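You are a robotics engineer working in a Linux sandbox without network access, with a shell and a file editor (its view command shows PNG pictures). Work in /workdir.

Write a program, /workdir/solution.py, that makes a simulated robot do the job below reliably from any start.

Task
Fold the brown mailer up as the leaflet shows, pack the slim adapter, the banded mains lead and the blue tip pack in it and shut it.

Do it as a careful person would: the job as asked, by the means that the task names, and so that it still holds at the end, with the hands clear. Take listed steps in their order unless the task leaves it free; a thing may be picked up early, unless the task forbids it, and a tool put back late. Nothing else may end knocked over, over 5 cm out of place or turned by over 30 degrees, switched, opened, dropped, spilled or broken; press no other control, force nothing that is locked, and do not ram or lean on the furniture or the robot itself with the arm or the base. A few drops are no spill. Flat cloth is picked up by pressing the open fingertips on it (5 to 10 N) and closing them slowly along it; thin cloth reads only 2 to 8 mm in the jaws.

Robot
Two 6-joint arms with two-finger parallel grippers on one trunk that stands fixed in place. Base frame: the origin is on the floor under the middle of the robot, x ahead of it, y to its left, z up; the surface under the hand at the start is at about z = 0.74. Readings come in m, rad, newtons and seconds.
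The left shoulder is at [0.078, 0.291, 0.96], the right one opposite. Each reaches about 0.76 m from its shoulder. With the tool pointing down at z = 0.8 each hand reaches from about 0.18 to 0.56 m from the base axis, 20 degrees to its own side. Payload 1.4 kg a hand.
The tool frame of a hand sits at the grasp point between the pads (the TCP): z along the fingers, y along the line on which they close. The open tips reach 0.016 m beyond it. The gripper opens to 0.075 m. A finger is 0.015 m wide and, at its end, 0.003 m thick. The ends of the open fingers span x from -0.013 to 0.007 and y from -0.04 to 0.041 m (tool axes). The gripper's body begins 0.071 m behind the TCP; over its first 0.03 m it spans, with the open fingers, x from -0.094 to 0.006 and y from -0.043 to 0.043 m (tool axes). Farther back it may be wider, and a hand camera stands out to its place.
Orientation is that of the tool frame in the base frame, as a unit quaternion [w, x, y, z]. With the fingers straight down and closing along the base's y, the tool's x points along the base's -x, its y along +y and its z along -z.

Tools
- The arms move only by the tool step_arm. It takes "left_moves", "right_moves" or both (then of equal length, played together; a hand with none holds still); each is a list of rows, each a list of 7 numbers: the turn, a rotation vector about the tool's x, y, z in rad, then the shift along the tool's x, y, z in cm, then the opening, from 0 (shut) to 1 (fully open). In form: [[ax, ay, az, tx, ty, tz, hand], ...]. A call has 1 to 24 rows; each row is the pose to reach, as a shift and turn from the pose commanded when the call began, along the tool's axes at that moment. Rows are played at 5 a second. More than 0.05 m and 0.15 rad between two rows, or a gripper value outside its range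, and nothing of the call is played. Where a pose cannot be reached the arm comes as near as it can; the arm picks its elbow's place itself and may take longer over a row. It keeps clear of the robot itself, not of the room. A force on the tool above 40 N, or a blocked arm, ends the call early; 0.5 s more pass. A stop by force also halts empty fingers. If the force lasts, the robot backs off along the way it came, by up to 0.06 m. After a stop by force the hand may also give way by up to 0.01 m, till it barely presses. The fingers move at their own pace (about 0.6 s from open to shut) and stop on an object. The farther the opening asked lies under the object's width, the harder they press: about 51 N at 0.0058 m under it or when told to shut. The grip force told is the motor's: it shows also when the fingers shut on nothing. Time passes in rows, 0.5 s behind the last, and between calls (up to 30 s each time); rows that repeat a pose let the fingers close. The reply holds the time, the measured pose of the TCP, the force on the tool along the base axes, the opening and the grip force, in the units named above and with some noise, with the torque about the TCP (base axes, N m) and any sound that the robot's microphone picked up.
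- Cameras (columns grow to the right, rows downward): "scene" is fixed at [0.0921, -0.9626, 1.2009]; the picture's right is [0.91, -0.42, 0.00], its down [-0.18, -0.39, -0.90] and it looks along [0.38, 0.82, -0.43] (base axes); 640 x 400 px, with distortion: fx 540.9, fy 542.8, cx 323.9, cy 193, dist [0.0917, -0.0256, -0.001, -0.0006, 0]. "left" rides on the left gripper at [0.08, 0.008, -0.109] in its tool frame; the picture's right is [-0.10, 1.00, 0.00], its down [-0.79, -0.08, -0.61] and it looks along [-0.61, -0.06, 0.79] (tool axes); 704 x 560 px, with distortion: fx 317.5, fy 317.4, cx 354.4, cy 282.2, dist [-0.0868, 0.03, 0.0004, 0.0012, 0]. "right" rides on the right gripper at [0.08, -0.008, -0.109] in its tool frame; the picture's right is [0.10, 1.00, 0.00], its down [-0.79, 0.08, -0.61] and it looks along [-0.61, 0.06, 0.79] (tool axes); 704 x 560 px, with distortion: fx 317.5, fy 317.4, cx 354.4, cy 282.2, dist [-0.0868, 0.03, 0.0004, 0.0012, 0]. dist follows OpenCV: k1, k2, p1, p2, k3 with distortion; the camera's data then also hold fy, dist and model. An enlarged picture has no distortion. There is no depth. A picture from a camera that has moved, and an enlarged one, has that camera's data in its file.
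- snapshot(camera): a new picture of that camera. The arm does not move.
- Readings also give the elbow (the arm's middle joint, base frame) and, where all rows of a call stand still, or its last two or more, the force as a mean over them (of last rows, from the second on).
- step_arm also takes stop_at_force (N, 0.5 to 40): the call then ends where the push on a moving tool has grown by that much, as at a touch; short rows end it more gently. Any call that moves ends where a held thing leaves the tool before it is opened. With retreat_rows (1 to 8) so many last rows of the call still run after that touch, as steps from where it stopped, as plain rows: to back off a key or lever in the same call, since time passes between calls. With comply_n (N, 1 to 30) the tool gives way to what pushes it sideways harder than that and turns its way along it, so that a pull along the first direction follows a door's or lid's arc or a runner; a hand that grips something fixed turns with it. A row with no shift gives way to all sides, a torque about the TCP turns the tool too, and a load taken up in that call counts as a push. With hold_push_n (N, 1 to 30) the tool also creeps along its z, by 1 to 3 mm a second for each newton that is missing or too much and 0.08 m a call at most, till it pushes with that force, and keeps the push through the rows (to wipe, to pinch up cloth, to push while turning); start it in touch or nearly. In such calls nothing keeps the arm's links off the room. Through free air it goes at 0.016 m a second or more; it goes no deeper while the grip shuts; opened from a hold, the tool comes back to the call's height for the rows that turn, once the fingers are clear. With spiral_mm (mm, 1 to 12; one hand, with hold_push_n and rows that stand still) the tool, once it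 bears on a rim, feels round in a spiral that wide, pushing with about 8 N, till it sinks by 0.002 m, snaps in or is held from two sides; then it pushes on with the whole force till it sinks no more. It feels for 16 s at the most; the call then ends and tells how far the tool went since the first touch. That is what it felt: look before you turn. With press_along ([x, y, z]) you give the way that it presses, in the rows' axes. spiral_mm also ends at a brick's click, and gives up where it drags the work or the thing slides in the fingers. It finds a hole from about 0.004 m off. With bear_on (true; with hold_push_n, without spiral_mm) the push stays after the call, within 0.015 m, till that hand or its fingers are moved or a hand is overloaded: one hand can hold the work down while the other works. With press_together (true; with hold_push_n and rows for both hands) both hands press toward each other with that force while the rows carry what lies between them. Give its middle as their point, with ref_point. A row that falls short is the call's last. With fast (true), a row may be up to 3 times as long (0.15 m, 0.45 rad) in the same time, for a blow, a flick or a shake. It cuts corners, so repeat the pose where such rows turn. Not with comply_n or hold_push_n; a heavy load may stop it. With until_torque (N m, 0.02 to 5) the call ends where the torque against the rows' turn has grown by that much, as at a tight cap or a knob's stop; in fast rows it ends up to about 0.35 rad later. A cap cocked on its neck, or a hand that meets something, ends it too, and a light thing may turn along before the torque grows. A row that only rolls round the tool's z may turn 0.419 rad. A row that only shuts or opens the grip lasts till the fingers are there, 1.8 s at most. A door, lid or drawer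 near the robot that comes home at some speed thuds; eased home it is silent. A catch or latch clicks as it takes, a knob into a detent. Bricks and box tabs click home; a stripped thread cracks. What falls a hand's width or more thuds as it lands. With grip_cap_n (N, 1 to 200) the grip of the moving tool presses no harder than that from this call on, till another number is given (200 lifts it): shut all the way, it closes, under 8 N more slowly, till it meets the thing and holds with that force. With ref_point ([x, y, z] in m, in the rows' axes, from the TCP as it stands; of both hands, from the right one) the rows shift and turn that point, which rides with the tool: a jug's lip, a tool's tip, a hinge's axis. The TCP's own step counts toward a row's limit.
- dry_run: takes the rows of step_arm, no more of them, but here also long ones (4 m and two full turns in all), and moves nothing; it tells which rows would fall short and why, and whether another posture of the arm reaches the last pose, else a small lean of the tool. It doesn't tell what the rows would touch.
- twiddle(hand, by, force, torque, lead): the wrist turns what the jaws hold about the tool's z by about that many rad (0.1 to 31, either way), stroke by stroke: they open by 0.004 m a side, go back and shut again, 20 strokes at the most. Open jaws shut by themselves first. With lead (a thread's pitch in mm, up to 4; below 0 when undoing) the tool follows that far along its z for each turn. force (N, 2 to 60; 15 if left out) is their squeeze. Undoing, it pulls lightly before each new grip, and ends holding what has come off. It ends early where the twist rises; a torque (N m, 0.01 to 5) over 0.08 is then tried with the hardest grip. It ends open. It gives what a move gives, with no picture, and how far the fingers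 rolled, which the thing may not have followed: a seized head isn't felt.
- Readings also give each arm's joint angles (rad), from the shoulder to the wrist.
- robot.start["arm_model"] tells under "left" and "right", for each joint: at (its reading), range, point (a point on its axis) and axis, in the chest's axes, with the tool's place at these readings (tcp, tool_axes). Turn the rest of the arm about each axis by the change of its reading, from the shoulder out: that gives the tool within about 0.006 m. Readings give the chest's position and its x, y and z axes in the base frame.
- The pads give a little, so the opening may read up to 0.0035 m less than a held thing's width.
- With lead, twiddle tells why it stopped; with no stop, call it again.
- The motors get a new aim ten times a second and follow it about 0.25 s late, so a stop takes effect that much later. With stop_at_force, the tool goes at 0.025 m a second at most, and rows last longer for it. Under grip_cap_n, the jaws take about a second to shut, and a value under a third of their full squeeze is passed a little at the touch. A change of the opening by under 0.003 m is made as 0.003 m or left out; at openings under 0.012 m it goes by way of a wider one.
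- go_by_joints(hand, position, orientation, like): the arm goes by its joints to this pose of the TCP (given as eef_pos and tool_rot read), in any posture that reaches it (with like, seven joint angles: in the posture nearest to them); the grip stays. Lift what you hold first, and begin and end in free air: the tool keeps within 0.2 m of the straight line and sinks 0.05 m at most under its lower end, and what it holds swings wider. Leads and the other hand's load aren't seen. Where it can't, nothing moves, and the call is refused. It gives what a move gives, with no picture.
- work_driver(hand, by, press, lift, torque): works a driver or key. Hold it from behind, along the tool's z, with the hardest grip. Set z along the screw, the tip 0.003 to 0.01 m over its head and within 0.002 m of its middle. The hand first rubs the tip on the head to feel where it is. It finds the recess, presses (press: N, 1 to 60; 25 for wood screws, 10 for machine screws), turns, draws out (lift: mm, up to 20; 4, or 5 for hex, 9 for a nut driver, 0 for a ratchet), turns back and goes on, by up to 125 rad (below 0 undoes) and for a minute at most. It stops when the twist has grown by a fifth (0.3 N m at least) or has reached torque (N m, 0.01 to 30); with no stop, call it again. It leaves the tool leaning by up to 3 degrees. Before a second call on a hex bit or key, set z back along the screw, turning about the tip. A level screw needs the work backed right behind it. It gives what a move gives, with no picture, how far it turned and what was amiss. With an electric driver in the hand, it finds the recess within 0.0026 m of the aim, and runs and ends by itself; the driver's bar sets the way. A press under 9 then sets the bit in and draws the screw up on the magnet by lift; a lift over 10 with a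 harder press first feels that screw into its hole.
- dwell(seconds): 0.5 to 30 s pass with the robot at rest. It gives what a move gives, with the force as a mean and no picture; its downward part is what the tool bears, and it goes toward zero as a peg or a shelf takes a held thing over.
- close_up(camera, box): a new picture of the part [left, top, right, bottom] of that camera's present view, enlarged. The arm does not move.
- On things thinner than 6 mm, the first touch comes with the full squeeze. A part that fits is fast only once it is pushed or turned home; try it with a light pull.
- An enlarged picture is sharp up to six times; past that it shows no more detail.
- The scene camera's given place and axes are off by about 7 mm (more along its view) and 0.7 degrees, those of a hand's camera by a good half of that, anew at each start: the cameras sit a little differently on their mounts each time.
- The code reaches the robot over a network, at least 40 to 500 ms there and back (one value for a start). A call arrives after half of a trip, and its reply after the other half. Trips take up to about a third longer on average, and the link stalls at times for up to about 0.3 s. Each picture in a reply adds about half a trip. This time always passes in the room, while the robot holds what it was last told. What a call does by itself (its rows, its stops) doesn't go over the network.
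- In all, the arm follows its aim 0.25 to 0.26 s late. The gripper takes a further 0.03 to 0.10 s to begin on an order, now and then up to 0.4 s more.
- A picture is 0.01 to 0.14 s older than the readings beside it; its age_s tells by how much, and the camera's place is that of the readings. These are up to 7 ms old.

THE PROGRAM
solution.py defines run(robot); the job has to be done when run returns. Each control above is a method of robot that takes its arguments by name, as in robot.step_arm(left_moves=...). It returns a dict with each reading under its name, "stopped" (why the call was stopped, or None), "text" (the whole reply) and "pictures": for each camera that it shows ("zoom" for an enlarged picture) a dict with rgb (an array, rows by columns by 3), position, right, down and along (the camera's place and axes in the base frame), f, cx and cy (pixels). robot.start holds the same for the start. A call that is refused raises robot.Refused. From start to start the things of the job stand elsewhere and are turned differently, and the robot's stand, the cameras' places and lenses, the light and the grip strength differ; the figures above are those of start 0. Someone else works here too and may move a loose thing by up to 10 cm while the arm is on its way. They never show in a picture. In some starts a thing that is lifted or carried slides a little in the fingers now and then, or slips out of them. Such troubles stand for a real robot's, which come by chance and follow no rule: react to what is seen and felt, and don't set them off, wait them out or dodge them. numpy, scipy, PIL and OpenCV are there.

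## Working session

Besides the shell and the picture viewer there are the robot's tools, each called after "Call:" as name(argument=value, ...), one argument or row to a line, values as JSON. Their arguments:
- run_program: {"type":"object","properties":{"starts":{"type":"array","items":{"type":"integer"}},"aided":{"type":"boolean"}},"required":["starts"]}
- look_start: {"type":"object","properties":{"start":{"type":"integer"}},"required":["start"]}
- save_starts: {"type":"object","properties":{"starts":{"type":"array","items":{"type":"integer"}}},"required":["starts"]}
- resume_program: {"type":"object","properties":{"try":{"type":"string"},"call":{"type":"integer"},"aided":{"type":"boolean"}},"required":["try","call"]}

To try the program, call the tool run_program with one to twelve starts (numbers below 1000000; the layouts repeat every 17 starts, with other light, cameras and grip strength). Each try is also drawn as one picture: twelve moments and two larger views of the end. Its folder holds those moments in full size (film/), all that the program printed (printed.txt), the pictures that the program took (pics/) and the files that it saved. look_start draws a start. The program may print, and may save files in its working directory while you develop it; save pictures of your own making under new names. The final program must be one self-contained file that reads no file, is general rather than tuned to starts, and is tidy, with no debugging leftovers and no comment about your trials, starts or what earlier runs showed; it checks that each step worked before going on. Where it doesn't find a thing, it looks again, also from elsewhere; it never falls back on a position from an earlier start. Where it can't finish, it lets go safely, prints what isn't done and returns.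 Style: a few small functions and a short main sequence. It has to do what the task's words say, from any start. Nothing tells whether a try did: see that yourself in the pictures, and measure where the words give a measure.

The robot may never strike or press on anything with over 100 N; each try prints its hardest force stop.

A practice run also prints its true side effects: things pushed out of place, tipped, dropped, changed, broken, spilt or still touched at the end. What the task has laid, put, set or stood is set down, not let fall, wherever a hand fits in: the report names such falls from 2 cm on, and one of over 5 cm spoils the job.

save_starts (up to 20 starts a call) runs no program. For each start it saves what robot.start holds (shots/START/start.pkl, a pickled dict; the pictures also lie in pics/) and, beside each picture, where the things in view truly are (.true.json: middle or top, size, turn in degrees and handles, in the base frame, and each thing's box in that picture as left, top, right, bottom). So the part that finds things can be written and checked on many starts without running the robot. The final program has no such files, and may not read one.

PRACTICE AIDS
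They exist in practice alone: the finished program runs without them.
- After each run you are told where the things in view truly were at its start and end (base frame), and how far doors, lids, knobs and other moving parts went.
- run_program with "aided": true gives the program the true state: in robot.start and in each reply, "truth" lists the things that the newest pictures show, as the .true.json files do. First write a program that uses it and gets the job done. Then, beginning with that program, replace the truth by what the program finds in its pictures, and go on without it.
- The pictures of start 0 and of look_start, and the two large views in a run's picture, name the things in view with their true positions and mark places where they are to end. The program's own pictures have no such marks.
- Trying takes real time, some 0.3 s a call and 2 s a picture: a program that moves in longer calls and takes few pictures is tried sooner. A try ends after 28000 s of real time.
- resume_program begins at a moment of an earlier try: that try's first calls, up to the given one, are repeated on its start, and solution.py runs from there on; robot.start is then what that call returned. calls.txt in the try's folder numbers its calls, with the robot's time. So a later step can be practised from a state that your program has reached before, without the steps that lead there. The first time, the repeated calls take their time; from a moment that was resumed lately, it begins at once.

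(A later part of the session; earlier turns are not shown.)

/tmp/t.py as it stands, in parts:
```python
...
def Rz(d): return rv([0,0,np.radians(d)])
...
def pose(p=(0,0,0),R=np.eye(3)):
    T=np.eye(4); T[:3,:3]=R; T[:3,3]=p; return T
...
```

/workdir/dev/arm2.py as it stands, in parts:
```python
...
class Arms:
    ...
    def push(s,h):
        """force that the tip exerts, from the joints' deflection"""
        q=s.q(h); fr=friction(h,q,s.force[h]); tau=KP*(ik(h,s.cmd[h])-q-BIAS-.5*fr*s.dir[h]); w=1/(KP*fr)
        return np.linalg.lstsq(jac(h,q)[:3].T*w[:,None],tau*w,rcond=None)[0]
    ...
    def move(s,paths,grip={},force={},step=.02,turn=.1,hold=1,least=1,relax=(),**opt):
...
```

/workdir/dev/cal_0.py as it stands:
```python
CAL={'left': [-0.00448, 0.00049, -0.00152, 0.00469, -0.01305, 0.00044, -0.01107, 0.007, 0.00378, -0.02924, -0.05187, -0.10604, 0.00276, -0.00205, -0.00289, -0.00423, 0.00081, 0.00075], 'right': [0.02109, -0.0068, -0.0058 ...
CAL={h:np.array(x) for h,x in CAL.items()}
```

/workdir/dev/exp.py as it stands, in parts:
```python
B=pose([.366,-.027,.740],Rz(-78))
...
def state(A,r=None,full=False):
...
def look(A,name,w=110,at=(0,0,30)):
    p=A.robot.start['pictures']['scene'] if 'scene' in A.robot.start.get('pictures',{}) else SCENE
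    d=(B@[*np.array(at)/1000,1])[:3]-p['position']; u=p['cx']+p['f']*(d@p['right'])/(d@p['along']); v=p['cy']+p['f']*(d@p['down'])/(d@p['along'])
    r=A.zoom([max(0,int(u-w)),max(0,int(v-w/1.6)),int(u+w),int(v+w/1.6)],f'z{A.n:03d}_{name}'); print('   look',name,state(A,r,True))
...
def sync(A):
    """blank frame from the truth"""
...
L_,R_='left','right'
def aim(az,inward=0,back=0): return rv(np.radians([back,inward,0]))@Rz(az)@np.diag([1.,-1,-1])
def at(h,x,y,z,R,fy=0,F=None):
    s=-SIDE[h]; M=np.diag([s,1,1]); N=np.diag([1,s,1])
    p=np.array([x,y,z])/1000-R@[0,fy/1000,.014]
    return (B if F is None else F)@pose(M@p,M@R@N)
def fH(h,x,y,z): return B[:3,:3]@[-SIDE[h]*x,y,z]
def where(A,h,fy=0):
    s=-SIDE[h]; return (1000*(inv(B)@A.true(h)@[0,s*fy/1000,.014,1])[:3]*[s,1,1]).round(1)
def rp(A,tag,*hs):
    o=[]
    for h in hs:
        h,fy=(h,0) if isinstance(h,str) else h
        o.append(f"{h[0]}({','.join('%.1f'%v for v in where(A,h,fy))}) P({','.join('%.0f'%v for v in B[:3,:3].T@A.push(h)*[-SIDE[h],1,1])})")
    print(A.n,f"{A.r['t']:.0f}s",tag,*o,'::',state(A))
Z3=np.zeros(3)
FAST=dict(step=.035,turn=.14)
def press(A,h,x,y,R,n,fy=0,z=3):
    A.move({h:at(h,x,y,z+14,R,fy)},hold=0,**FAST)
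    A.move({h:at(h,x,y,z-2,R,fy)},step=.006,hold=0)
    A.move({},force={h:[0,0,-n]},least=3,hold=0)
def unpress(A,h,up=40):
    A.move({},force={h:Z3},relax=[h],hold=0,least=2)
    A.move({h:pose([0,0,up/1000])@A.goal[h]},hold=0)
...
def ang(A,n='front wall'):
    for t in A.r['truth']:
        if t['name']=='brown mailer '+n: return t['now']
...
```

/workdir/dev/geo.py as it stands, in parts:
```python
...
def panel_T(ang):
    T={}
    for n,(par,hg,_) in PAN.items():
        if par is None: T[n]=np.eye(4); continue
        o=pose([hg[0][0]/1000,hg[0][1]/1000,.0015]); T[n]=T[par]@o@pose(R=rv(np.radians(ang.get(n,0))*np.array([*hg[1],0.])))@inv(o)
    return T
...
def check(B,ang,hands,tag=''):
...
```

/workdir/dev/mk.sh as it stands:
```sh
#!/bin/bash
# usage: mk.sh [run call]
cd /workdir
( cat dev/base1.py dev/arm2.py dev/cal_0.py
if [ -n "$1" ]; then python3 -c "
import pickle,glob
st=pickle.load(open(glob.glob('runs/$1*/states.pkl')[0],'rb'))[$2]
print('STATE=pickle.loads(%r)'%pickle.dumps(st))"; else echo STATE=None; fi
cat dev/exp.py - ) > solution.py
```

View /workdir/runs/043_start0/film.png

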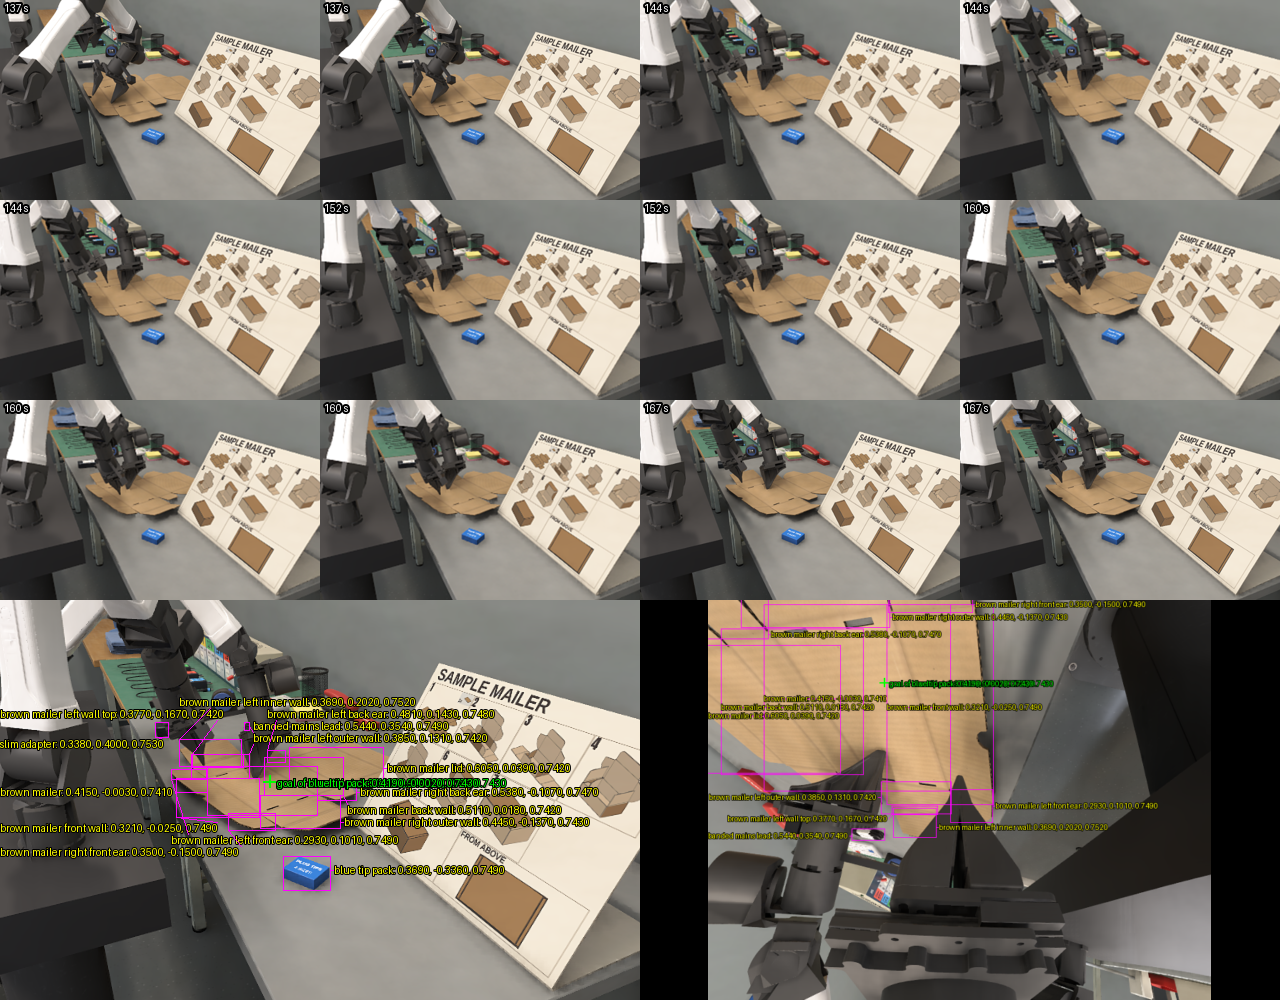

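```bash
cd /workdir; dev/mk.sh 041 65 <<'EOF'
def main(A):
    h=R_; g=L_
    P=lambda u,z,gg=1,b=22:at(h,40,-64-u,z,aim(0,22,b),37.5*gg)
    A.move({h:P(78,60),g:at(g,45,16,70,aim(-90,25,0))},grip={g:0},grip_cap_n=200,hold=0,**FAST)
    press(A,g,35,10,aim(-90,25,0),22); hold=A.force[g][:3].copy()
    A.move({h:[P(76,30),P(73,6)]},step=.012); rp(A,'down',(h,37.5),g)
    A.move({h:P(63,6)},force={h:fH(h,0,2,0)},step=.008); rp(A,'in',(h,37.5))
    ft=2
    for k in range(14):
        th=ang(A); w=where(A,h,37.5); u,z=-64-w[1],w[2]-1.5
        d=np.radians(12); a=np.radians(th+12); fr=2.5 if th<45 else 1 if th<60 else 0
        f=fH(h,0,ft*np.sin(a)+fr*np.cos(a),ft*np.cos(a)-fr*np.sin(a))
        A.move({h:P(u*np.cos(d)-z*np.sin(d),1.5+u*np.sin(d)+z*np.cos(d))},force={h:f,g:hold-.7*f*[1,1,0]},step=.012,hold=2); rp(A,f'ft{ft}',(h,37.5),g); print('     ',ang(A),B[:3,:3].T@A.r[h+'_contact_force'])
        if ang(A)<th+9: ft+=1
        if ang(A)<th-5 or ang(A)>110: break
    look(A,'F')
EOF
```

```text
(no output)
```

Call:
resume_program(
  try="041_start0",
  call=65,
  aided=true,
)

```text
start 0: the program ran to its end; ended at 164 s after 15 calls; force stops 0; side effects: sample box is still touched; sample box front is still touched; picture: runs/044_start0/film.png
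truly, at the start (base frame, m): brown mailer middle [0.366, -0.027, 0.741], turned -78.0 degrees; slim adapter middle [0.411, 0.278, 0.753], turned -7.0 degrees; brown mailer inside top [0.37, -0.026, 0.743], turned -78.0 degrees; banded mains lead middle [0.544, 0.354, 0.749], turned -165.0 degrees; blue tip pack middle [0.369, -0.336, 0.749], turned -59.0 degrees; brown mailer right front ear middle [0.299, -0.173, 0.741], turned to -0.0 degrees (shut 90.0, open 0.0); brown mailer right outer wall middle [0.395, -0.161, 0.741], turned to 0.0 degrees (shut 90.0, open 0.0); brown mailer front wall middle [0.27, -0.047, 0.741], turned to 0.0 degrees (shut 90.0, open 0.0); brown mailer left inner wall middle [0.321, 0.18, 0.741], turned to 0.0 degrees (shut 90.0, open 0.0); brown mailer left wall top middle [0.328, 0.144, 0.741], turned to 0.0 degrees (shut 90.0, open 0.0); brown mailer right wall top middle [0.403, -0.197, 0.741], turned to 0.0 degrees (shut 90.0, open 0.0); brown mailer left outer wall middle [0.336, 0.108, 0.741], turned to 0.0 degrees (shut 90.0, open 0.0); brown mailer left front ear middle [0.244, 0.079, 0.741], turned to -0.0 degrees (shut 90.0, open 0.0); brown mailer right inner wall middle [0.411, -0.233, 0.741], turned to 0.0 degrees (shut 90.0, open 0.0); brown mailer right back ear middle [0.488, -0.132, 0.741], turned to 0.0 degrees (shut 90.0, open 0.0); brown mailer left back ear middle [0.433, 0.12, 0.741], turned to 0.0 degrees (shut 90.0, open 0.0)
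truly, at the end (base frame, m): brown mailer middle [0.385, 0.0, 0.741], turned -89.0 degrees; slim adapter middle [0.338, 0.4, 0.753], turned -7.0 degrees; brown mailer inside top [0.389, 0.0, 0.743], turned -89.0 degrees; banded mains lead middle [0.544, 0.354, 0.749], turned -165.0 degrees; blue tip pack middle [0.369, -0.336, 0.749], turned -59.0 degrees; brown mailer front wall middle [0.333, -0.001, 0.773], turned to 110.6 degrees (shut 90.0, open 0.0); brown mailer left outer wall middle [0.384, 0.137, 0.742], turned to 0.1 degrees (shut 90.0, open 0.0); brown mailer back wall middle [0.484, 0.001, 0.741], turned to 0.0 degrees (shut 90.0, open 0.0); brown mailer right front ear middle [0.334, -0.129, 0.772], turned to 0.0 degrees (shut 90.0, open 0.0); brown mailer left front ear middle [0.331, 0.128, 0.772], turned to 0.1 degrees (shut 90.0, open 0.0); brown mailer left back ear middle [0.481, 0.129, 0.748], turned to 12.5 degrees (shut 90.0, open 0.0); brown mailer right outer wall middle [0.387, -0.138, 0.742], turned to 0.1 degrees (shut 90.0, open 0.0); brown mailer left wall top middle [0.383, 0.175, 0.742], turned to -0.9 degrees (shut 90.0, open 0.0); brown mailer right wall top middle [0.387, -0.175, 0.742], turned to -0.9 degrees (shut 90.0, open 0.0); brown mailer right back ear middle [0.484, -0.127, 0.746], turned to 9.6 degrees (shut 90.0, open 0.0); brown mailer left inner wall middle [0.383, 0.21, 0.751], turned to 16.3 degrees (shut 90.0, open 0.0)
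truly, parts that move: brown mailer right front ear turns from 90 (shut) to 0 (open) degrees: -0 at the start, -0 to -0 on the way, 0 at the end; brown mailer right outer wall turns from 90 (shut) to 0 (open) degrees: 0 at the start, 0 to 0.1 on the way, 0.1 at the end; brown mailer front wall turns from 90 (shut) to 0 (open) degrees: 0 at the start, 0 to 110.6 on the way, 110.6 at the end; brown mailer left inner wall turns from 90 (shut) to 0 (open) degrees: 0 at the start, 0 to 16.4 on the way, 16.3 at the end; brown mailer left wall top turns from 90 (shut) to 0 (open) degrees: 0 at the start, -1 to 0 on the way, -0.9 at the end; brown mailer right wall top turns from 90 (shut) to 0 (open) degrees: 0 at the start, -1 to 0 on the way, -0.9 at the end; brown mailer left outer wall turns from 90 (shut) to 0 (open) degrees: 0 at the start, 0 to 0.1 on the way, 0.1 at the end; brown mailer left front ear turns from 90 (shut) to 0 (open) degrees: -0 at the start, -0 to 0.1 on the way, 0.1 at the end
   B [0.385, 0.0, 0.742] -89.4
70 148s down r(39.4,-136.3,4.8) P(-1,1,-3) l(37.0,8.2,-0.1) P(-1,0,-23) :: box -0,0,1 y-89 t0 | F 11 | LBear 12 | Lin 16
71 150s in r(39.5,-125.4,5.4) P(-1,3,-3) :: box -0,0,1 y-89 t0
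72 151s ft2 r(39.7,-120.6,18.2) P(1,1,3) l(37.5,5.5,-1.1) P(-1,-2,-23) :: box -0,0,1 y-89 t0 | F 22
      21.7 [ 0.4621 -3.9047 -3.9   ]
73 153s ft2 r(39.8,-117.0,26.1) P(2,2,3) l(37.3,5.6,-1.0) P(-1,-2,-23) :: box -0,0,1 y-89 t0 | F 29
      28.9 [-0.9378 -3.8911 -5.1   ]
74 154s ft3 r(40.4,-112.0,33.8) P(1,3,2) l(37.6,4.9,-1.2) P(-1,-2,-23) :: box -0,0,1 y-89 t0 | F 36
      36.0 [-0.8339 -3.4921 -5.4   ]
75 156s ft4 r(40.7,-105.4,41.7) P(1,4,2) l(38.0,4.4,-1.0) P(-1,-3,-24) :: box -0,0,1 y-89 t0 | F 45
      44.6 [-0.6582 -5.9939 -4.9   ]
76 158s ft5 r(40.8,-94.5,49.8) P(1,4,3) l(38.2,3.9,-1.1) P(-1,-4,-24) :: box -0,0,1 y-89 t0 | F 56
      56.2 [-0.2514 -5.2978 -2.8   ]
77 159s ft5 r(40.1,-76.6,57.5) P(-0,4,-0) l(38.2,4.2,-1.0) P(-1,-3,-24) :: box -0,0,1 y-89 t0 | F 75 | RBear 10
      75.0 [ 2.6271 -7.5259  0.4   ]
78 161s ft5 r(40.0,-57.9,59.9) P(-1,5,-2) l(38.2,4.2,-1.0) P(-1,-3,-24) :: box -0,0,1 y-89 t0 | F 94
      94.2 [ 2.7319 -7.0269  0.    ]
79 163s ft5 r(40.0,-42.2,56.2) P(-0,4,-2) l(38.0,4.3,-1.0) P(-1,-3,-24) :: box -0,0,1 y-89 t0 | F 111
      110.6 [ 2.431  -7.1239  1.7   ]
   look F box -0,0,1 y-89 t0 | F 111 | LBear 12 | RBear 10 | Lin 16
```

```bash
cd /workdir; cat >> dev/exp.py <<'EOF'
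def sweep(A,h,hinge,d,R,fy,upto,ft,g=None,rend=50,name=None,dth=15,fr0=2.5,slide=45):
    """hinge point (x,y), d = unit direction in which the flat panel points"""
    d=np.array(d,float); hold=A.force[g][:3].copy() if g else None
    for k in range(20):
        w=where(A,h,fy); u,z=(w[:2]-hinge)@d,w[2]-1.5; a0=np.degrees(np.arctan2(z,u)); r=np.hypot(u,z)
        if k:
            print('   ',A.n,name,f'ft{ft} a{a0:.0f} r{r:.0f}',(B[:3,:3].T@A.push(h)).round(0),state(A))
            if a0<last+.6*dth: ft+=1
        if a0>upto-4: break
        last=a0; a=np.radians(min(a0+dth,upto)); fr=fr0 if a0<slide else 0
        if a0>=slide: r=max(rend,r-4)
        f=fH(h,*(-d*(ft*np.sin(a)+fr*np.cos(a))),ft*np.cos(a)-fr*np.sin(a)); F={h:f}
        if g: F[g]=hold-.7*f*[1,1,0]
        A.move({h:at(h,*(hinge+d*r*np.cos(a)),1.5+r*np.sin(a),R,fy)},force=F,step=.012,hold=1)
    return hold
EOF
dev/mk.sh 044 71 <<'EOF'
def main(A):
    h=R_; g=L_
    hold=sweep(A,h,(40,-64),(0,-1),aim(0,22,22),37.5,120,4,g,name='F')
    P=lambda t,r,b=15:at(h,48,-64-r*np.cos(np.radians(t)),1.5+r*np.sin(np.radians(t)),aim(0,22,b))
    A.move({h:P(135,50)},grip={h:0},step=.012); rp(A,'F135',h)
    A.move({h:P(150,50)},force={h:fH(h,0,2,-5),g:hold},step=.012); rp(A,'F150',h)
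    A.move({h:P(168,50)},force={h:[0,0,-7]},step=.01); rp(A,'F168',h)
    A.move({h:[P(t,52) for t in(150,120,90,70)]},force={h:Z3}); A.move({h:P(75,90)}); rp(A,'off',h); look(A,'F')
    if ang(A)<70: return
    o=aim(0,25,0); P=lambda x,y,z,g=1:at(h,x,y,z,o,-37.5*g)
    unpress(A,g); A.move({g:at(g,50,40,40,aim(-90,25,0))},hold=0); press(A,g,50,40,aim(-90,25,0),20)
    A.move({h:[P(135,-82,95),P(135,-80,32)]},grip={h:1},**FAST); rp(A,'ear',(h,-37.5))
    for x,y in [(135,-58),(127,-40),(103,-27),(72,-27)]:
        A.move({h:P(x,y,32)},step=.012); rp(A,'ear',(h,-37.5))
    look(A,'ear')
    A.move({h:P(66,-45,32,.3)},grip={h:.3},hold=2); rp(A,'ear',h)
    A.move({h:P(66,-61,32,0)},grip={h:0},hold=3); rp(A,'pinch',h); print(A.r['right_gripper_width'])
    A.move({h:P(66,-30,32,1)},grip={h:1},hold=2); A.move({h:P(66,-30,95,1)}); rp(A,'off',h); look(A,'ear')
EOF
```

```text
(no output)
```

Call:
resume_program(
  try="044_start0",
  call=71,
  aided=true,
)

```text
start 0: the program ran to its end; ended at 197 s after 32 calls; force stops 0; side effects: sample box is still touched; picture: runs/045_start0/film.png
truly, at the start (base frame, m): brown mailer middle [0.366, -0.027, 0.741], turned -78.0 degrees; slim adapter middle [0.411, 0.278, 0.753], turned -7.0 degrees; brown mailer inside top [0.37, -0.026, 0.743], turned -78.0 degrees; banded mains lead middle [0.544, 0.354, 0.749], turned -165.0 degrees; blue tip pack middle [0.369, -0.336, 0.749], turned -59.0 degrees; brown mailer right front ear middle [0.299, -0.173, 0.741], turned to -0.0 degrees (shut 90.0, open 0.0); brown mailer right outer wall middle [0.395, -0.161, 0.741], turned to 0.0 degrees (shut 90.0, open 0.0); brown mailer front wall middle [0.27, -0.047, 0.741], turned to 0.0 degrees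 (shut 90.0, open 0.0); brown mailer left inner wall middle [0.321, 0.18, 0.741], turned to 0.0 degrees (shut 90.0, open 0.0); brown mailer left wall top middle [0.328, 0.144, 0.741], turned to 0.0 degrees (shut 90.0, open 0.0); brown mailer right wall top middle [0.403, -0.197, 0.741], turned to 0.0 degrees (shut 90.0, open 0.0); brown mailer left outer wall middle [0.336, 0.108, 0.741], turned to 0.0 degrees (shut 90.0, open 0.0); brown mailer left front ear middle [0.244, 0.079, 0.741], turned to -0.0 degrees (shut 90.0, open 0.0); brown mailer right inner wall middle [0.411, -0.233, 0.741], turned to 0.0 degrees (shut 90.0, open 0.0); brown mailer right back ear middle [0.488, -0.132, 0.741], turned to 0.0 degrees (shut 90.0, open 0.0); brown mailer left back ear middle [0.433, 0.12, 0.741], turned to 0.0 degrees (shut 90.0, open 0.0)
truly, at the end (base frame, m): brown mailer middle [0.386, 0.0, 0.741], turned -89.0 degrees; slim adapter middle [0.338, 0.4, 0.753], turned -7.0 degrees; brown mailer inside top [0.39, 0.0, 0.743], turned -89.0 degrees; banded mains lead middle [0.544, 0.354, 0.749], turned -165.0 degrees; blue tip pack middle [0.369, -0.336, 0.749], turned -59.0 degrees; brown mailer back wall middle [0.484, 0.001, 0.741], turned to 0.0 degrees (shut 90.0, open 0.0); brown mailer left outer wall middle [0.384, 0.137, 0.742], turned to 0.2 degrees (shut 90.0, open 0.0); brown mailer left back ear middle [0.481, 0.129, 0.748], turned to 12.6 degrees (shut 90.0, open 0.0); brown mailer right front ear middle [0.305, -0.125, 0.773], turned to -34.2 degrees (shut 90.0, open 0.0); brown mailer front wall middle [0.319, -0.001, 0.775], turned to 85.2 degrees (shut 90.0, open 0.0); brown mailer left wall top middle [0.383, 0.175, 0.742], turned to -0.9 degrees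 (shut 90.0, open 0.0); brown mailer left front ear middle [0.301, 0.123, 0.773], turned to -33.8 degrees (shut 90.0, open 0.0); brown mailer right outer wall middle [0.388, -0.138, 0.742], turned to 0.1 degrees (shut 90.0, open 0.0); brown mailer left inner wall middle [0.383, 0.21, 0.751], turned to 16.3 degrees (shut 90.0, open 0.0); brown mailer right wall top middle [0.389, -0.175, 0.742], turned to -0.9 degrees (shut 90.0, open 0.0); brown mailer lid middle [0.58, 0.003, 0.742], turned to -0.0 degrees (shut 90.0, open 0.0)
truly, parts that move: brown mailer right front ear turns from 90 (shut) to 0 (open) degrees: -0 at the start, -58 to -0 on the way, -34.2 at the end; brown mailer right outer wall turns from 90 (shut) to 0 (open) degrees: 0 at the start, 0 to 0.2 on the way, 0.1 at the end; brown mailer front wall turns from 90 (shut) to 0 (open) degrees: 0 at the start, 0 to 156.1 on the way, 85.2 at the end; brown mailer left inner wall turns from 90 (shut) to 0 (open) degrees: 0 at the start, 0 to 16.4 on the way, 16.3 at the end; brown mailer left wall top turns from 90 (shut) to 0 (open) degrees: 0 at the start, -1 to 0 on the way, -0.9 at the end; brown mailer right wall top turns from 90 (shut) to 0 (open) degrees: 0 at the start, -1 to 0 on the way, -0.9 at the end; brown mailer left outer wall turns from 90 (shut) to 0 (open) degrees: 0 at the start, 0 to 0.2 on the way, 0.2 at the end; brown mailer left front ear turns from 90 (shut) to 0 (open) degrees: -0 at the start, -58 to 0.1 on the way, -33.8 at the end
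   B [0.385, 0.0, 0.741] -89.4
    72 F ft4 a22 r58 [1. 2. 4.] box -0,0,1 y-89 t0 | F 26 | LBear 12 | Lin 16
    73 F ft4 a36 r58 [1. 3. 3.] box -0,0,1 y-89 t0 | F 38
    74 F ft4 a47 r58 [1. 4. 2.] box -0,0,1 y-89 t0 | F 47
    75 F ft4 a58 r55 [-1.  6. -2.] box -0,0,1 y-89 t0 | F 58
    76 F ft4 a75 r53 [-1.  5. -2.] box -0,0,1 y-89 t0 | F 73 | RBear 10
    77 F ft4 a87 r50 [-0.  5. -2.] box -0,0,1 y-89 t0 | F 84
    78 F ft4 a100 r49 [-0.  5. -3.] box -0,0,1 y-89 t0 | F 98
    79 F ft4 a116 r49 [-2.  6. -5.] box -0,0,1 y-89 t0 | F 114
    80 F ft4 a121 r50 [-1.  5. -5.] box -0,0,1 y-89 t0 | F 119
81 164s F135 r(41.4,-13.4,48.3) P(-1,4,-8) :: box 0,1,1 y-89 t0 | F 137 | RFear -5 | LFear -5
82 166s F150 r(40.8,-7.1,39.9) P(-3,5,-13) :: box 0,1,1 y-89 t0 | F 146 | RFear -22 | LFear -22
83 167s F168 r(39.5,-2.7,27.9) P(-4,5,-18) :: box 0,1,1 y-89 t0 | F 156 | RFear -58 | LFear -58
85 171s off r(47.3,-86.7,87.9) P(2,-3,5) :: box 0,1,1 y-89 t0 | F 85 | RFear -34 | LFear -34
   look F box 0,1,1 y-89 t0 | F 85 | RFear -34 | LFear -34 | LBear 13 | Lin 16
93 182s ear r(136.2,-81.3,29.7) P(-0,0,-1) :: box 0,1,1 y-89 t0 | RFear -37 | F 82 | Rin 13
94 184s ear r(133.5,-56.6,31.8) P(1,-1,2) :: box 0,1,1 y-89 t0
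95 186s ear r(126.5,-40.4,30.1) P(1,-1,3) :: box 0,1,1 y-89 t0
96 187s ear r(102.3,-26.9,30.9) P(1,-0,1) :: box 0,1,1 y-89 t0
97 189s ear r(70.9,-26.4,30.7) P(-0,0,-0) :: box 0,1,1 y-89 t0
   look ear box 0,1,1 y-89 t0 | RFear -37 | F 82 | LBear 13 | LFear -34 | Rin 13 | Lin 16
99 191s ear r(66.8,-58.2,30.2) P(1,-0,1) :: box 0,1,1 y-89 t0 | RFear -34 | F 85
100 193s pinch r(66.3,-61.5,31.2) P(-0,0,0) :: box 0,1,1 y-89 t0 | F 90
0.0021
102 196s off r(65.5,-66.6,93.5) P(2,-1,4) :: box 0,1,1 y-89 t0 | F 85
   look ear box 0,1,1 y-89 t0 | LBear 13 | RFear -34 | F 85 | LFear -34 | Lin 16
```

```bash
cd /workdir; dev/mk.sh 045 86 <<'EOF'
def fear(A,h,g):
    o=aim(0,28,10); P=lambda x,y,z,gg:at(h,x,y,z,o,-37.5*gg)
    A.move({h:[P(140,-112,95,0),P(140,-112,22,0)]},grip={h:0},**FAST); rp(A,'ear',h)
    for x,y,gg in [(140,-85,0),(142,-62,.4),(132,-38,.8),(106,-24,1),(85,-26,1),(68,-36,1)]:
        A.move({h:P(x,y,22,gg)},grip={h:gg},step=.012); rp(A,f'ear{x,y}',(h,-37.5*gg))
    look(A,'ear')
    o=aim(0,28,0)
    A.move({h:P(62,-48,26,.5)},grip={h:.5},hold=2); rp(A,'ear',h)
    A.move({h:P(62,-63,26,0)},grip={h:0},grip_cap_n=15,hold=3); rp(A,'pinch',h); print(A.r[h+'_gripper_width'])
    A.move({h:P(62,-42,30,.6)},grip={h:.6},hold=2); A.move({h:P(62,-42,100,.6)}); rp(A,'off',h); look(A,'ear')
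def main(A):
    h=R_; g=L_
    unpress(A,g); A.move({g:at(g,50,40,40,aim(-90,25,0))},hold=0); press(A,g,50,40,aim(-90,25,0),20)
    fear(A,h,g)
    unpress(A,g,100); h,g=g,h
    A.move({g:at(g,50,40,100,aim(-90,25,0)),h:at(h,140,-60,110,aim(0,28,10))},grip={g:0},hold=0,**FAST); press(A,g,50,40,aim(-90,25,0),20)
    fear(A,h,g)
EOF
```

```text
(no output)
```

Call:
resume_program(
  try="045_start0",
  call=86,
  aided=true,
)

```text
start 0: the program ran to its end; ended at 233 s after 38 calls; force stops 1, the hardest at 40 N; side effects: none; picture: runs/046_start0/film.png
truly, at the start (base frame, m): brown mailer middle [0.366, -0.027, 0.741], turned -78.0 degrees; slim adapter middle [0.411, 0.278, 0.753], turned -7.0 degrees; brown mailer inside top [0.37, -0.026, 0.743], turned -78.0 degrees; banded mains lead middle [0.544, 0.354, 0.749], turned -165.0 degrees; blue tip pack middle [0.369, -0.336, 0.749], turned -59.0 degrees; brown mailer right front ear middle [0.299, -0.173, 0.741], turned to -0.0 degrees (shut 90.0, open 0.0); brown mailer right outer wall middle [0.395, -0.161, 0.741], turned to 0.0 degrees (shut 90.0, open 0.0); brown mailer front wall middle [0.27, -0.047, 0.741], turned to 0.0 degrees (shut 90.0, open 0.0); brown mailer left inner wall middle [0.321, 0.18, 0.741], turned to 0.0 degrees (shut 90.0, open 0.0); brown mailer left wall top middle [0.328, 0.144, 0.741], turned to 0.0 degrees (shut 90.0, open 0.0); brown mailer right wall top middle [0.403, -0.197, 0.741], turned to 0.0 degrees (shut 90.0, open 0.0); brown mailer left outer wall middle [0.336, 0.108, 0.741], turned to 0.0 degrees (shut 90.0, open 0.0); brown mailer left front ear middle [0.244, 0.079, 0.741], turned to -0.0 degrees (shut 90.0, open 0.0);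 brown mailer right inner wall middle [0.411, -0.233, 0.741], turned to 0.0 degrees (shut 90.0, open 0.0); brown mailer right back ear middle [0.488, -0.132, 0.741], turned to 0.0 degrees (shut 90.0, open 0.0); brown mailer left back ear middle [0.433, 0.12, 0.741], turned to 0.0 degrees (shut 90.0, open 0.0)
truly, at the end (base frame, m): brown mailer middle [0.419, -0.015, 0.742], turned -91.0 degrees; slim adapter middle [0.338, 0.4, 0.753], turned -7.0 degrees; brown mailer inside top [0.423, -0.015, 0.743], turned -91.0 degrees; banded mains lead middle [0.544, 0.354, 0.749], turned -165.0 degrees; blue tip pack middle [0.369, -0.336, 0.749], turned -59.0 degrees; brown mailer front wall middle [0.352, -0.014, 0.775], turned to 85.6 degrees (shut 90.0, open 0.0); brown mailer right outer wall middle [0.416, -0.152, 0.741], turned to -0.0 degrees (shut 90.0, open 0.0); brown mailer back wall middle [0.517, -0.017, 0.741], turned to -0.0 degrees (shut 90.0, open 0.0); brown mailer left front ear middle [0.357, 0.115, 0.774], turned to 4.4 degrees (shut 90.0, open 0.0); brown mailer right front ear middle [0.351, -0.142, 0.774], turned to 2.0 degrees (shut 90.0, open 0.0); brown mailer right back ear middle [0.513, -0.145, 0.746], turned to 9.8 degrees (shut 90.0, open 0.0); brown mailer right wall top middle [0.416, -0.19, 0.742], turned to 0.8 degrees (shut 90.0, open 0.0); brown mailer left outer wall middle [0.421, 0.123, 0.741], turned to 0.0 degrees (shut 90.0, open 0.0); brown mailer right inner wall middle [0.415, -0.226, 0.749], turned to 12.8 degrees (shut 90.0, open 0.0); brown mailer left wall top middle [0.422, 0.16, 0.742], turned to 1.0 degrees (shut 90.0, open 0.0); brown mailer lid middle [0.613, -0.019, 0.741], turned to 0.0 degrees (shut 90.0, open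 0.0)
truly, parts that move: brown mailer right front ear turns from 90 (shut) to 0 (open) degrees: -0 at the start, -58 to 22.6 on the way, 2 at the end; brown mailer right outer wall turns from 90 (shut) to 0 (open) degrees: 0 at the start, -5.6 to 1.1 on the way, -0 at the end; brown mailer front wall turns from 90 (shut) to 0 (open) degrees: 0 at the start, 0 to 156.1 on the way, 85.6 at the end; brown mailer left inner wall turns from 90 (shut) to 0 (open) degrees: 0 at the start, 0 to 16.4 on the way, 16.3 at the end; brown mailer left wall top turns from 90 (shut) to 0 (open) degrees: 0 at the start, -0.9 to 3.5 on the way, 1 at the end; brown mailer right wall top turns from 90 (shut) to 0 (open) degrees: 0 at the start, -0.9 to 3.5 on the way, 0.8 at the end; brown mailer left outer wall turns from 90 (shut) to 0 (open) degrees: 0 at the start, -4.7 to 1.7 on the way, 0 at the end; brown mailer left front ear turns from 90 (shut) to 0 (open) degrees: -0 at the start, -58 to 21.4 on the way, 4.4 at the end
 P(-0,0,0) :: box 0,0,1 y-89 t0 | RFear -34 | LBear 13 | F 85 | Rin 13 | LFear -34 | Lin 16
94 184s ear(140, -85) r(141.0,-86.7,19.2) P(1,-1,3) :: box 0,0,1 y-89 t0 | RFear -13
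95 186s ear(142, -62) r(143.3,-65.2,19.0) P(1,-1,2) :: box 0,0,1 y-89 t0 | RFear 3 | F 92
96 187s ear(132, -38) r(140.9,-50.5,14.5) P(-2,3,-4) :: box 0,0,2 y-89 t0 | RFear 22 | Rout -2 | F 99
97 189s ear(106, -24) r(137.7,-44.9,8.2) P(-7,4,-8) :: box 1,3,4 y-88 t1 | Lout 2 | Rout -5 | Rtop 3 | F 105
98 190s ear(85, -26) r(137.0,-44.1,8.6) P(-10,4,-11) :: box 1,3,4 y-88 t1 | F 107
99 192s ear(68, -36) r(134.0,-44.1,12.4) P(-13,3,-13) :: box 1,3,4 y-88 t1
   look ear box 1,3,4 y-88 t1 | RFear 22 | Lout 2 | LBear 13 | Rout -5 | Rtop 3 | F 106 | Rin 13 | LFear -34 | Lin 16
101 194s ear r(78.1,-82.9,16.9) P(-1,1,2) :: box 0,3,3 y-88 t1 | F 103 | Rout -4
102 197s pinch r(71.0,-74.0,19.8) P(-0,1,2) :: box 0,3,1 y-88 t0 | RFear 4 | F 94 | Rout -0 | Rtop 1
0.0
104 200s off r(58.0,-62.1,101.1) P(2,-1,3) :: box 0,5,1 y-87 t0 | F 86
   look ear box 0,5,1 y-87 t0 | LBear 13 | F 85 | RFear 4 | LFear -34 | Lin 16
112 215s ear l(140.6,-114.5,19.6) P(-0,1,-2) :: box 0,5,1 y-87 t0 | RBear 10
113 217s ear(140, -85) l(139.5,-88.3,19.3) P(1,-1,4) :: box 0,5,1 y-87 t0 | LFear -17
114 218s ear(142, -62) l(141.6,-66.2,19.6) P(1,-0,3) :: box 0,5,1 y-87 t0 | LFear 3 | F 90
115 219s ear(132, -38) l(138.7,-50.2,17.1) P(-1,2,-4) :: box 0,5,2 y-87 t0 | LFear 21 | Lout -1 | F 98
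116 221s ear(106, -24) l(133.2,-47.5,9.7) P(-5,3,-7) :: box 0,7,3 y-88 t1 | Lout -4 | Ltop 3 | F 104
117 223s ear(85, -26) l(133.7,-48.1,9.7) P(-9,4,-12) :: box 0,7,4 y-88 t1 | F 106
118 224s ear(68, -36) l(131.1,-49.2,12.3) P(-11,3,-13) :: box 0,7,3 y-88 t1 | RFear 2
   look ear box 0,7,3 y-88 t1 | LFear 21 | Lout -4 | RBear 10 | Ltop 3 | F 105 | RFear 2 | Lin 16 | Rin 13
   NOTE 120 ['stopped in row 2 (left hand): the force on the tool passed its limit at 40 N (the readings are from after the stop); the commanded pose is now the measured one']
STOPPED stopped in row 2 (left hand): the force on the tool passed its limit at 40 N (the readings are from after the stop); the commanded pose is now the measured one
120 226s ear l(122.9,-79.7,7.7) P(-0,0,0) :: box 3,14,1 y-90 t0 | LFear 7 | Lout 0 | F 99 | Ltop 1
121 229s pinch l(64.3,-72.4,23.9) P(-0,1,-0) :: box 16,32,1 y-91 t0 | LFear 4 | F 86
0.0361
123 232s off l(63.3,-70.6,98.3) P(0,1,2) :: box 16,33,2 y-91 t0
   look ear box 16,33,2 y-91 t0 | F 86 | LFear 4 | RFear 2 | RBear 10 | Rin 13
```

```bash
cd /workdir/dev; cat > t4.py <<'EOF'
from geo import *
np.set_printoptions(legacy='1.25')
B=pose([.385,.0,.74],Rz(-90))
L=lambda *a,**k:at(B,'left',*a,**k); R=lambda *a,**k:at(B,'right',*a,**k)
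for hp,ho in(((40,-55),aim(-90,25,4)),):
  hold=(L(*hp,3,ho),0); print(hp)
  for e,x,y,z,g,b in [(-34,140,-112,22,0,10),(0,142,-62,22,.4,10),(45,132,-38,22,.8,10),(90,106,-24,22,1,10),(150,68,-36,22,1,10),(170,62,-63,26,0.1,0)]:
    check(B,{'F':86,'RF':e,'LF':90},{'right':(R(x,y,z,aim(0,28,b),fy=-37.5*g),g),'left':hold},f'e{e}')
EOF
python3 t4.py
```

```text
(40, -55)
e-34 r: m0.34 RF:8/f-1; l: m0.97 base:2/f+0 F:0/body LF:0/body; arms 141 body-f-
e0 r: m0.47 RF:0/f-0; l: m0.97 base:2/f+0 F:0/body LF:0/body; arms 131 body-f-
e45 r: m0.52 RF:0/f-0; l: m0.97 base:2/f+0 F:0/body LF:0/body; arms 121 body-f-
e90 r: m0.59 RF:0/f-0; l: m0.97 base:2/f+0 F:0/body LF:0/body; arms 96 body-f-
e150 r: m0.64 RF:0/f-0; l: m0.97 base:2/f+0 F:0/body LF:0/body; arms 61 body-f-
e170 r: m0.84 F:0/f+2 RF:0/f-0; l: m0.97 base:2/f+0 F:0/body LF:0/body; arms 58 body-f-
```

```bash
cd /workdir; sed -i 's/aim(-90,25,4)/aim(-90,12,3)/' dev/t4.py; (cd dev; python3 t4.py); cat >> dev/exp.py <<'EOF'
def fear(A,h,g):
    o=aim(0,28,10); P=lambda x,y,z,gg:at(h,x,y,z,o,-37.5*gg)
    A.move({h:P(140,-112,95,0),g:at(g,40,-45,100,aim(-90,12,3))},grip={h:0,g:0},hold=0,**FAST)
    A.move({h:P(140,-112,24,0),g:at(g,40,-50,20,aim(-90,12,3))},hold=0,**FAST); press(A,g,40,-55.5,aim(-90,12,3),18); rp(A,'ear',h,g)
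    for x,y,gg in [(140,-85,0),(142,-62,.4),(132,-38,.8),(106,-24,1),(85,-26,1),(68,-36,1)]:
        A.move({h:P(x,y,24,gg)},grip={h:gg},step=.012); rp(A,f'ear{x,y}',(h,-37.5*gg))
        if where(A,h,-37.5*gg)[0]>x+25: look(A,'jam'); raise RuntimeError('jam')
    look(A,'ear')
    o=aim(0,28,0)
    A.move({h:P(62,-48,26,.5)},grip={h:.5},hold=2); rp(A,'ear',h)
    A.move({h:P(62,-63,26,0)},grip={h:0},grip_cap_n=15,hold=3); rp(A,'pinch',h); print(A.r[h+'_gripper_width'])
    A.move({h:P(62,-42,30,.6)},grip={h:.6},hold=2); A.move({h:P(62,-42,100,.6)}); unpress(A,g,100); rp(A,'off',h); look(A,'ear')
EOF
dev/mk.sh 045 86 <<'EOF'
def main(A):
    unpress(A,L_,100)
    fear(A,R_,L_); sync(A)
    fear(A,L_,R_)
EOF
```

```text
(40, -55)
e-34 r: m0.34 RF:8/f-1; l: m1.13 base:3/f+0 F:2/f+4; arms 123 body-f-
e0 r: m0.47 RF:0/f-0; l: m1.13 base:3/f+0 F:2/f+4; arms 111 body-f-
e45 r: m0.52 RF:0/f-0; l: m1.13 base:3/f+0 F:2/f+4; arms 101 body-f-
e90 r: m0.59 RF:0/f-0; l: m1.13 base:3/f+0 F:2/f+4; arms 75 body-f-
e150 r: m0.64 RF:0/f-0; l: m1.13 base:3/f+0 F:2/f+4; arms 38 body-f-
e170 r: m0.84 F:0/f+2 RF:0/f-0; l: m1.13 base:3/f+0 F:2/f+4; arms 34 body-f-
```

Call:
resume_program(
  try="045_start0",
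  call=86,
  aided=true,
)

```text
start 0: the program ran to its end; ended at 235 s after 40 calls; force stops 0; side effects: none; picture: runs/047_start0/film.png
truly, at the start (base frame, m): brown mailer middle [0.366, -0.027, 0.741], turned -78.0 degrees; slim adapter middle [0.411, 0.278, 0.753], turned -7.0 degrees; brown mailer inside top [0.37, -0.026, 0.743], turned -78.0 degrees; banded mains lead middle [0.544, 0.354, 0.749], turned -165.0 degrees; blue tip pack middle [0.369, -0.336, 0.749], turned -59.0 degrees; brown mailer right front ear middle [0.299, -0.173, 0.741], turned to -0.0 degrees (shut 90.0, open 0.0); brown mailer right outer wall middle [0.395, -0.161, 0.741], turned to 0.0 degrees (shut 90.0, open 0.0); brown mailer front wall middle [0.27, -0.047, 0.741], turned to 0.0 degrees (shut 90.0, open 0.0); brown mailer left inner wall middle [0.321, 0.18, 0.741], turned to 0.0 degrees (shut 90.0, open 0.0); brown mailer left wall top middle [0.328, 0.144, 0.741], turned to 0.0 degrees (shut 90.0, open 0.0); brown mailer right wall top middle [0.403, -0.197, 0.741], turned to 0.0 degrees (shut 90.0, open 0.0); brown mailer left outer wall middle [0.336, 0.108, 0.741], turned to 0.0 degrees (shut 90.0, open 0.0); brown mailer left front ear middle [0.244, 0.079, 0.741], turned to -0.0 degrees (shut 90.0, open 0.0); brown mailer right inner wall middle [0.411, -0.233, 0.741], turned to 0.0 degrees (shut 90.0, open 0.0); brown mailer right back ear middle [0.488, -0.132, 0.741], turned to 0.0 degrees (shut 90.0, open 0.0); brown mailer left back ear middle [0.433, 0.12, 0.741], turned to 0.0 degrees (shut 90.0, open 0.0)
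truly, at the end (base frame, m): brown mailer middle [0.385, 0.0, 0.742], turned -89.0 degrees; slim adapter middle [0.338, 0.4, 0.753], turned -7.0 degrees; brown mailer inside top [0.389, 0.0, 0.743], turned -89.0 degrees; banded mains lead middle [0.544, 0.354, 0.749], turned -165.0 degrees; blue tip pack middle [0.369, -0.336, 0.749], turned -59.0 degrees; brown mailer left front ear middle [0.338, 0.099, 0.781], turned to 90.2 degrees (shut 90.0, open 0.0); brown mailer right front ear middle [0.342, -0.101, 0.781], turned to 89.2 degrees (shut 90.0, open 0.0); brown mailer front wall middle [0.312, -0.001, 0.774], turned to 74.2 degrees (shut 90.0, open 0.0); brown mailer left outer wall middle [0.383, 0.137, 0.742], turned to 0.2 degrees (shut 90.0, open 0.0); brown mailer right outer wall middle [0.388, -0.138, 0.742], turned to 0.1 degrees (shut 90.0, open 0.0); brown mailer left wall top middle [0.382, 0.175, 0.742], turned to -0.8 degrees (shut 90.0, open 0.0); brown mailer right wall top middle [0.388, -0.175, 0.742], turned to -0.8 degrees (shut 90.0, open 0.0); brown mailer left inner wall middle [0.381, 0.21, 0.751], turned to 16.3 degrees (shut 90.0, open 0.0); brown mailer back wall middle [0.483, 0.002, 0.742], turned to -0.1 degrees (shut 90.0, open 0.0); brown mailer left back ear middle [0.48, 0.13, 0.748], turned to 12.6 degrees (shut 90.0, open 0.0); brown mailer right back ear middle [0.484, -0.127, 0.746], turned to 9.7 degrees (shut 90.0, open 0.0)
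truly, parts that move: brown mailer right front ear turns from 90 (shut) to 0 (open) degrees: -0 at the start, -33.8 to 162.2 on the way, 89.2 at the end; brown mailer right outer wall turns from 90 (shut) to 0 (open) degrees: 0 at the start, 0 to 0.1 on the way, 0.1 at the end; brown mailer front wall turns from 90 (shut) to 0 (open) degrees: 0 at the start, 0 to 86.9 on the way, 74.2 at the end; brown mailer left inner wall turns from 90 (shut) to 0 (open) degrees: 0 at the start, 0 to 16.3 on the way, 16.3 at the end; brown mailer left wall top turns from 90 (shut) to 0 (open) degrees: 0 at the start, -0.9 to 0 on the way, -0.8 at the end; brown mailer right wall top turns from 90 (shut) to 0 (open) degrees: 0 at the start, -0.9 to 0 on the way, -0.8 at the end; brown mailer left outer wall turns from 90 (shut) to 0 (open) degrees: 0 at the start, 0 to 0.2 on the way, 0.2 at the end; brown mailer left front ear turns from 90 (shut) to 0 (open) degrees: -0 at the start, -33.8 to 164.6 on the way, 90.2 at the end
   B [0.386, 0.0, 0.741] -88.9
93 182s ear r(137.9,-109.9,21.8) P(2,-2,5) l(43.4,-57.2,1.3) P(-1,0,-21) :: box -0,-1,2 y-89 t0 | RFear -34 | F 83 | LFear -34 | Rin 13 | Lin 16 | LBear 13
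94 184s ear(140, -85) r(139.5,-86.1,22.5) P(1,-1,3) :: box -0,-1,2 y-89 t0 | RFear -11
95 186s ear(142, -62) r(140.6,-64.6,22.0) P(1,-1,3) :: box -0,-1,2 y-89 t0 | RFear 16 | F 86
96 187s ear(132, -38) r(134.2,-42.7,20.2) P(-1,2,-2) :: box -0,-1,2 y-89 t0 | RFear 59 | RBear 10
97 189s ear(106, -24) r(110.4,-24.4,20.9) P(-1,1,-1) :: box -0,-1,2 y-89 t0 | RFear 99
98 190s ear(85, -26) r(87.3,-24.5,21.6) P(-1,0,-0) :: box -0,-1,2 y-89 t0 | RFear 125 | F 85
99 192s ear(68, -36) r(69.7,-34.3,22.4) P(-0,-0,-0) :: box -0,-1,2 y-89 t0 | RFear 144 | F 81
   look ear box -0,-1,2 y-89 t0 | RFear 143 | F 81 | LFear -34 | Rin 13 | Lin 16 | LBear 13
101 194s ear r(59.9,-60.3,26.2) P(1,-2,2) :: box -0,-1,2 y-89 t0 | RFear 152
102 196s pinch r(60.0,-60.0,25.1) P(1,-1,2) :: box -0,-1,2 y-89 t0 | RFear 162 | F 84
0.0204
106 203s off r(60.2,-63.3,99.7) P(2,-1,5) :: box -0,-1,2 y-89 t0 | RFear 89 | F 81
   look ear box -0,-1,2 y-89 t0 | RFear 89 | F 81 | LFear -34 | Rin 13 | RBear 10 | LBear 13
   B [0.385, 0.0, 0.742] -88.9
112 213s ear l(139.5,-115.1,23.2) P(-1,1,-4) r(41.4,-59.0,-1.3) P(-0,0,-19) :: box 0,0,2 y-89 t0
113 215s ear(140, -85) l(140.5,-86.6,24.0) P(-1,1,-2) :: box 0,0,2 y-89 t0 | LFear -13
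114 216s ear(142, -62) l(142.1,-67.1,22.4) P(0,1,-0) :: box 0,0,2 y-89 t0 | LFear 8 | F 87
115 218s ear(132, -38) l(137.2,-45.0,20.2) P(-1,1,-2) :: box 0,0,2 y-89 t0 | LFear 51
116 220s ear(106, -24) l(111.8,-26.7,21.1) P(-2,1,-2) :: box 0,0,2 y-89 t0 | LFear 98
117 221s ear(85, -26) l(89.4,-24.5,22.2) P(-1,0,-1) :: box 0,0,2 y-89 t0 | LFear 123 | F 86
118 223s ear(68, -36) l(69.4,-32.9,24.7) P(-1,1,-3) :: box 0,0,2 y-89 t0 | LFear 140 | F 79
   look ear box 0,0,2 y-89 t0 | LFear 140 | F 79 | RFear 89 | Lin 16 | RBear 10 | Rin 13
120 225s ear l(59.6,-61.7,27.2) P(1,-1,2) :: box 0,0,2 y-89 t0 | LFear 152 | F 76
121 227s pinch l(59.6,-62.2,27.1) P(1,-0,1) :: box 0,0,2 y-89 t0 | LFear 165 | F 82
0.0205
125 234s off l(60.4,-63.1,101.5) P(1,-0,3) :: box 0,0,2 y-89 t0 | LFear 90 | F 74
   look ear box 0,0,2 y-89 t0 | LFear 90 | RFear 89 | F 74 | Lin 16 | LBear 13 | RBear 10
```

```bash
cd /workdir/dev; cat > t4.py <<'EOF'
from geo import *
np.set_printoptions(legacy='1.25')
B=pose([.385,.0,.74],Rz(-90))
L=lambda *a,**k:at(B,'left',*a,**k); R=lambda *a,**k:at(B,'right',*a,**k)
an={'F':85,'RF':90,'LF':90,'Rin':15,'Lin':15}
for hp,ho in(((30,98),aim(-90,20,10)),):
  hold=(L(*hp,3,ho),0); print(hp)
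  for e,x,z in [(10,150,3),(60,130,35),(90,103,42),(140,65,30),(170,56,10)]:
    check(B,{**an,'RB':e},{'right':(R(x,92,z,aim(-90,40,15)),0),'left':hold},f'e{e}')
an.update(RB=90,LB=90)
for hp,ho in(((10,10),aim(-90,20,0)),((0,10),aim(-45,20,0)),((20,10),aim(-90,15,10))):
 print(hp)
 for th,b in [(0,10),(30,20),(60,35),(86,45)]:
    T=panel_T({'B':th,'RB':90})['RB']; p=(T@[.138,.092,.0015,1])[:3]*1000
    check(B,{**an,'B':th},{'left':(L(*p,aim(-90,0,b)),.05),'right':(R(*hp,3,ho),0)},f'B{th} {p.round()}')
EOF
python3 t4.py
```

```text
(30, 98)
e10 r: m0.87 RB:0/f+0; l: m1.02 B:2/f+0; arms 175 f--f+
e60 r: m0.89 RB:5/f+0; l: m1.02 B:2/f+0; arms 158 body-f+
e90 r: m0.92 RB:0/f+0; l: m1.02 B:2/f+0; arms 131 body-f+
e140 r: m0.96 RB:0/f+0; l: m1.02 B:2/f+0; arms 93 f--f+
e170 r: m0.97 B:5/f-0 RB:0/f+0; l: m1.02 B:2/f+0; arms 81 f--f+
(10, 10)
B0 [100.  92.  40.] l: m0.72 LB:0/f+0; r: m1.00 base:3/f-0; arms 56 body-j5
B30 [100.  69.  48.] l: m1.03 LB:0/f+0; r: m1.00 base:3/f-0; arms 51 j5-j5
B60 [100.  45.  45.] l: m0.97 LB:0/f+0; r: m1.00 base:3/f-0 B:7/body lid:0/f-3; arms 59 body-body
B86 [100.  28.  32.] l: m0.73 LF:2/f-1 LB:0/f+1; r: m1.00 base:3/f-0 B:0/f+2 lid:0/f+4 tuck:0/motor Rwing:0/motor; arms 60 body-body
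(0, 10)
B0 [100.  92.  40.] l: m0.72 LB:0/f+0; r: m0.97 base:3/f-0; arms 16 body-body
B30 [100.  69.  48.] l: m1.03 LB:0/f+0; r: m0.97 base:3/f-0; arms 0 body-body
B60 [100.  45.  45.] l: m0.97 LB:0/f+0; r: m0.97 base:3/f-0; arms 6 body-body
B86 [100.  28.  32.] l: m0.73 LF:2/f-1 LB:0/f+1; r: m0.97 base:3/f-0 lid:0/f+3 tuck:0/j5; arms 19 body-body
(20, 10)
B0 [100.  92.  40.] l: m0.72 LB:0/f+0; r: m1.18 base:3/f-0; arms 61 body-body
B30 [100.  69.  48.] l: m1.03 LB:0/f+0; r: m1.18 base:3/f-0; arms 45 j5-j5
B60 [100.  45.  45.] l: m0.97 LB:0/f+0; r: m1.18 base:3/f-0; arms 44 j5-brk
B86 [100.  28.  32.] l: m0.73 LF:2/f-1 LB:0/f+1; r: m1.18 base:3/f-0 B:5/f-2 lid:0/f+2 tuck:0/j5 Rwing:2/body; arms 59 body-body
```

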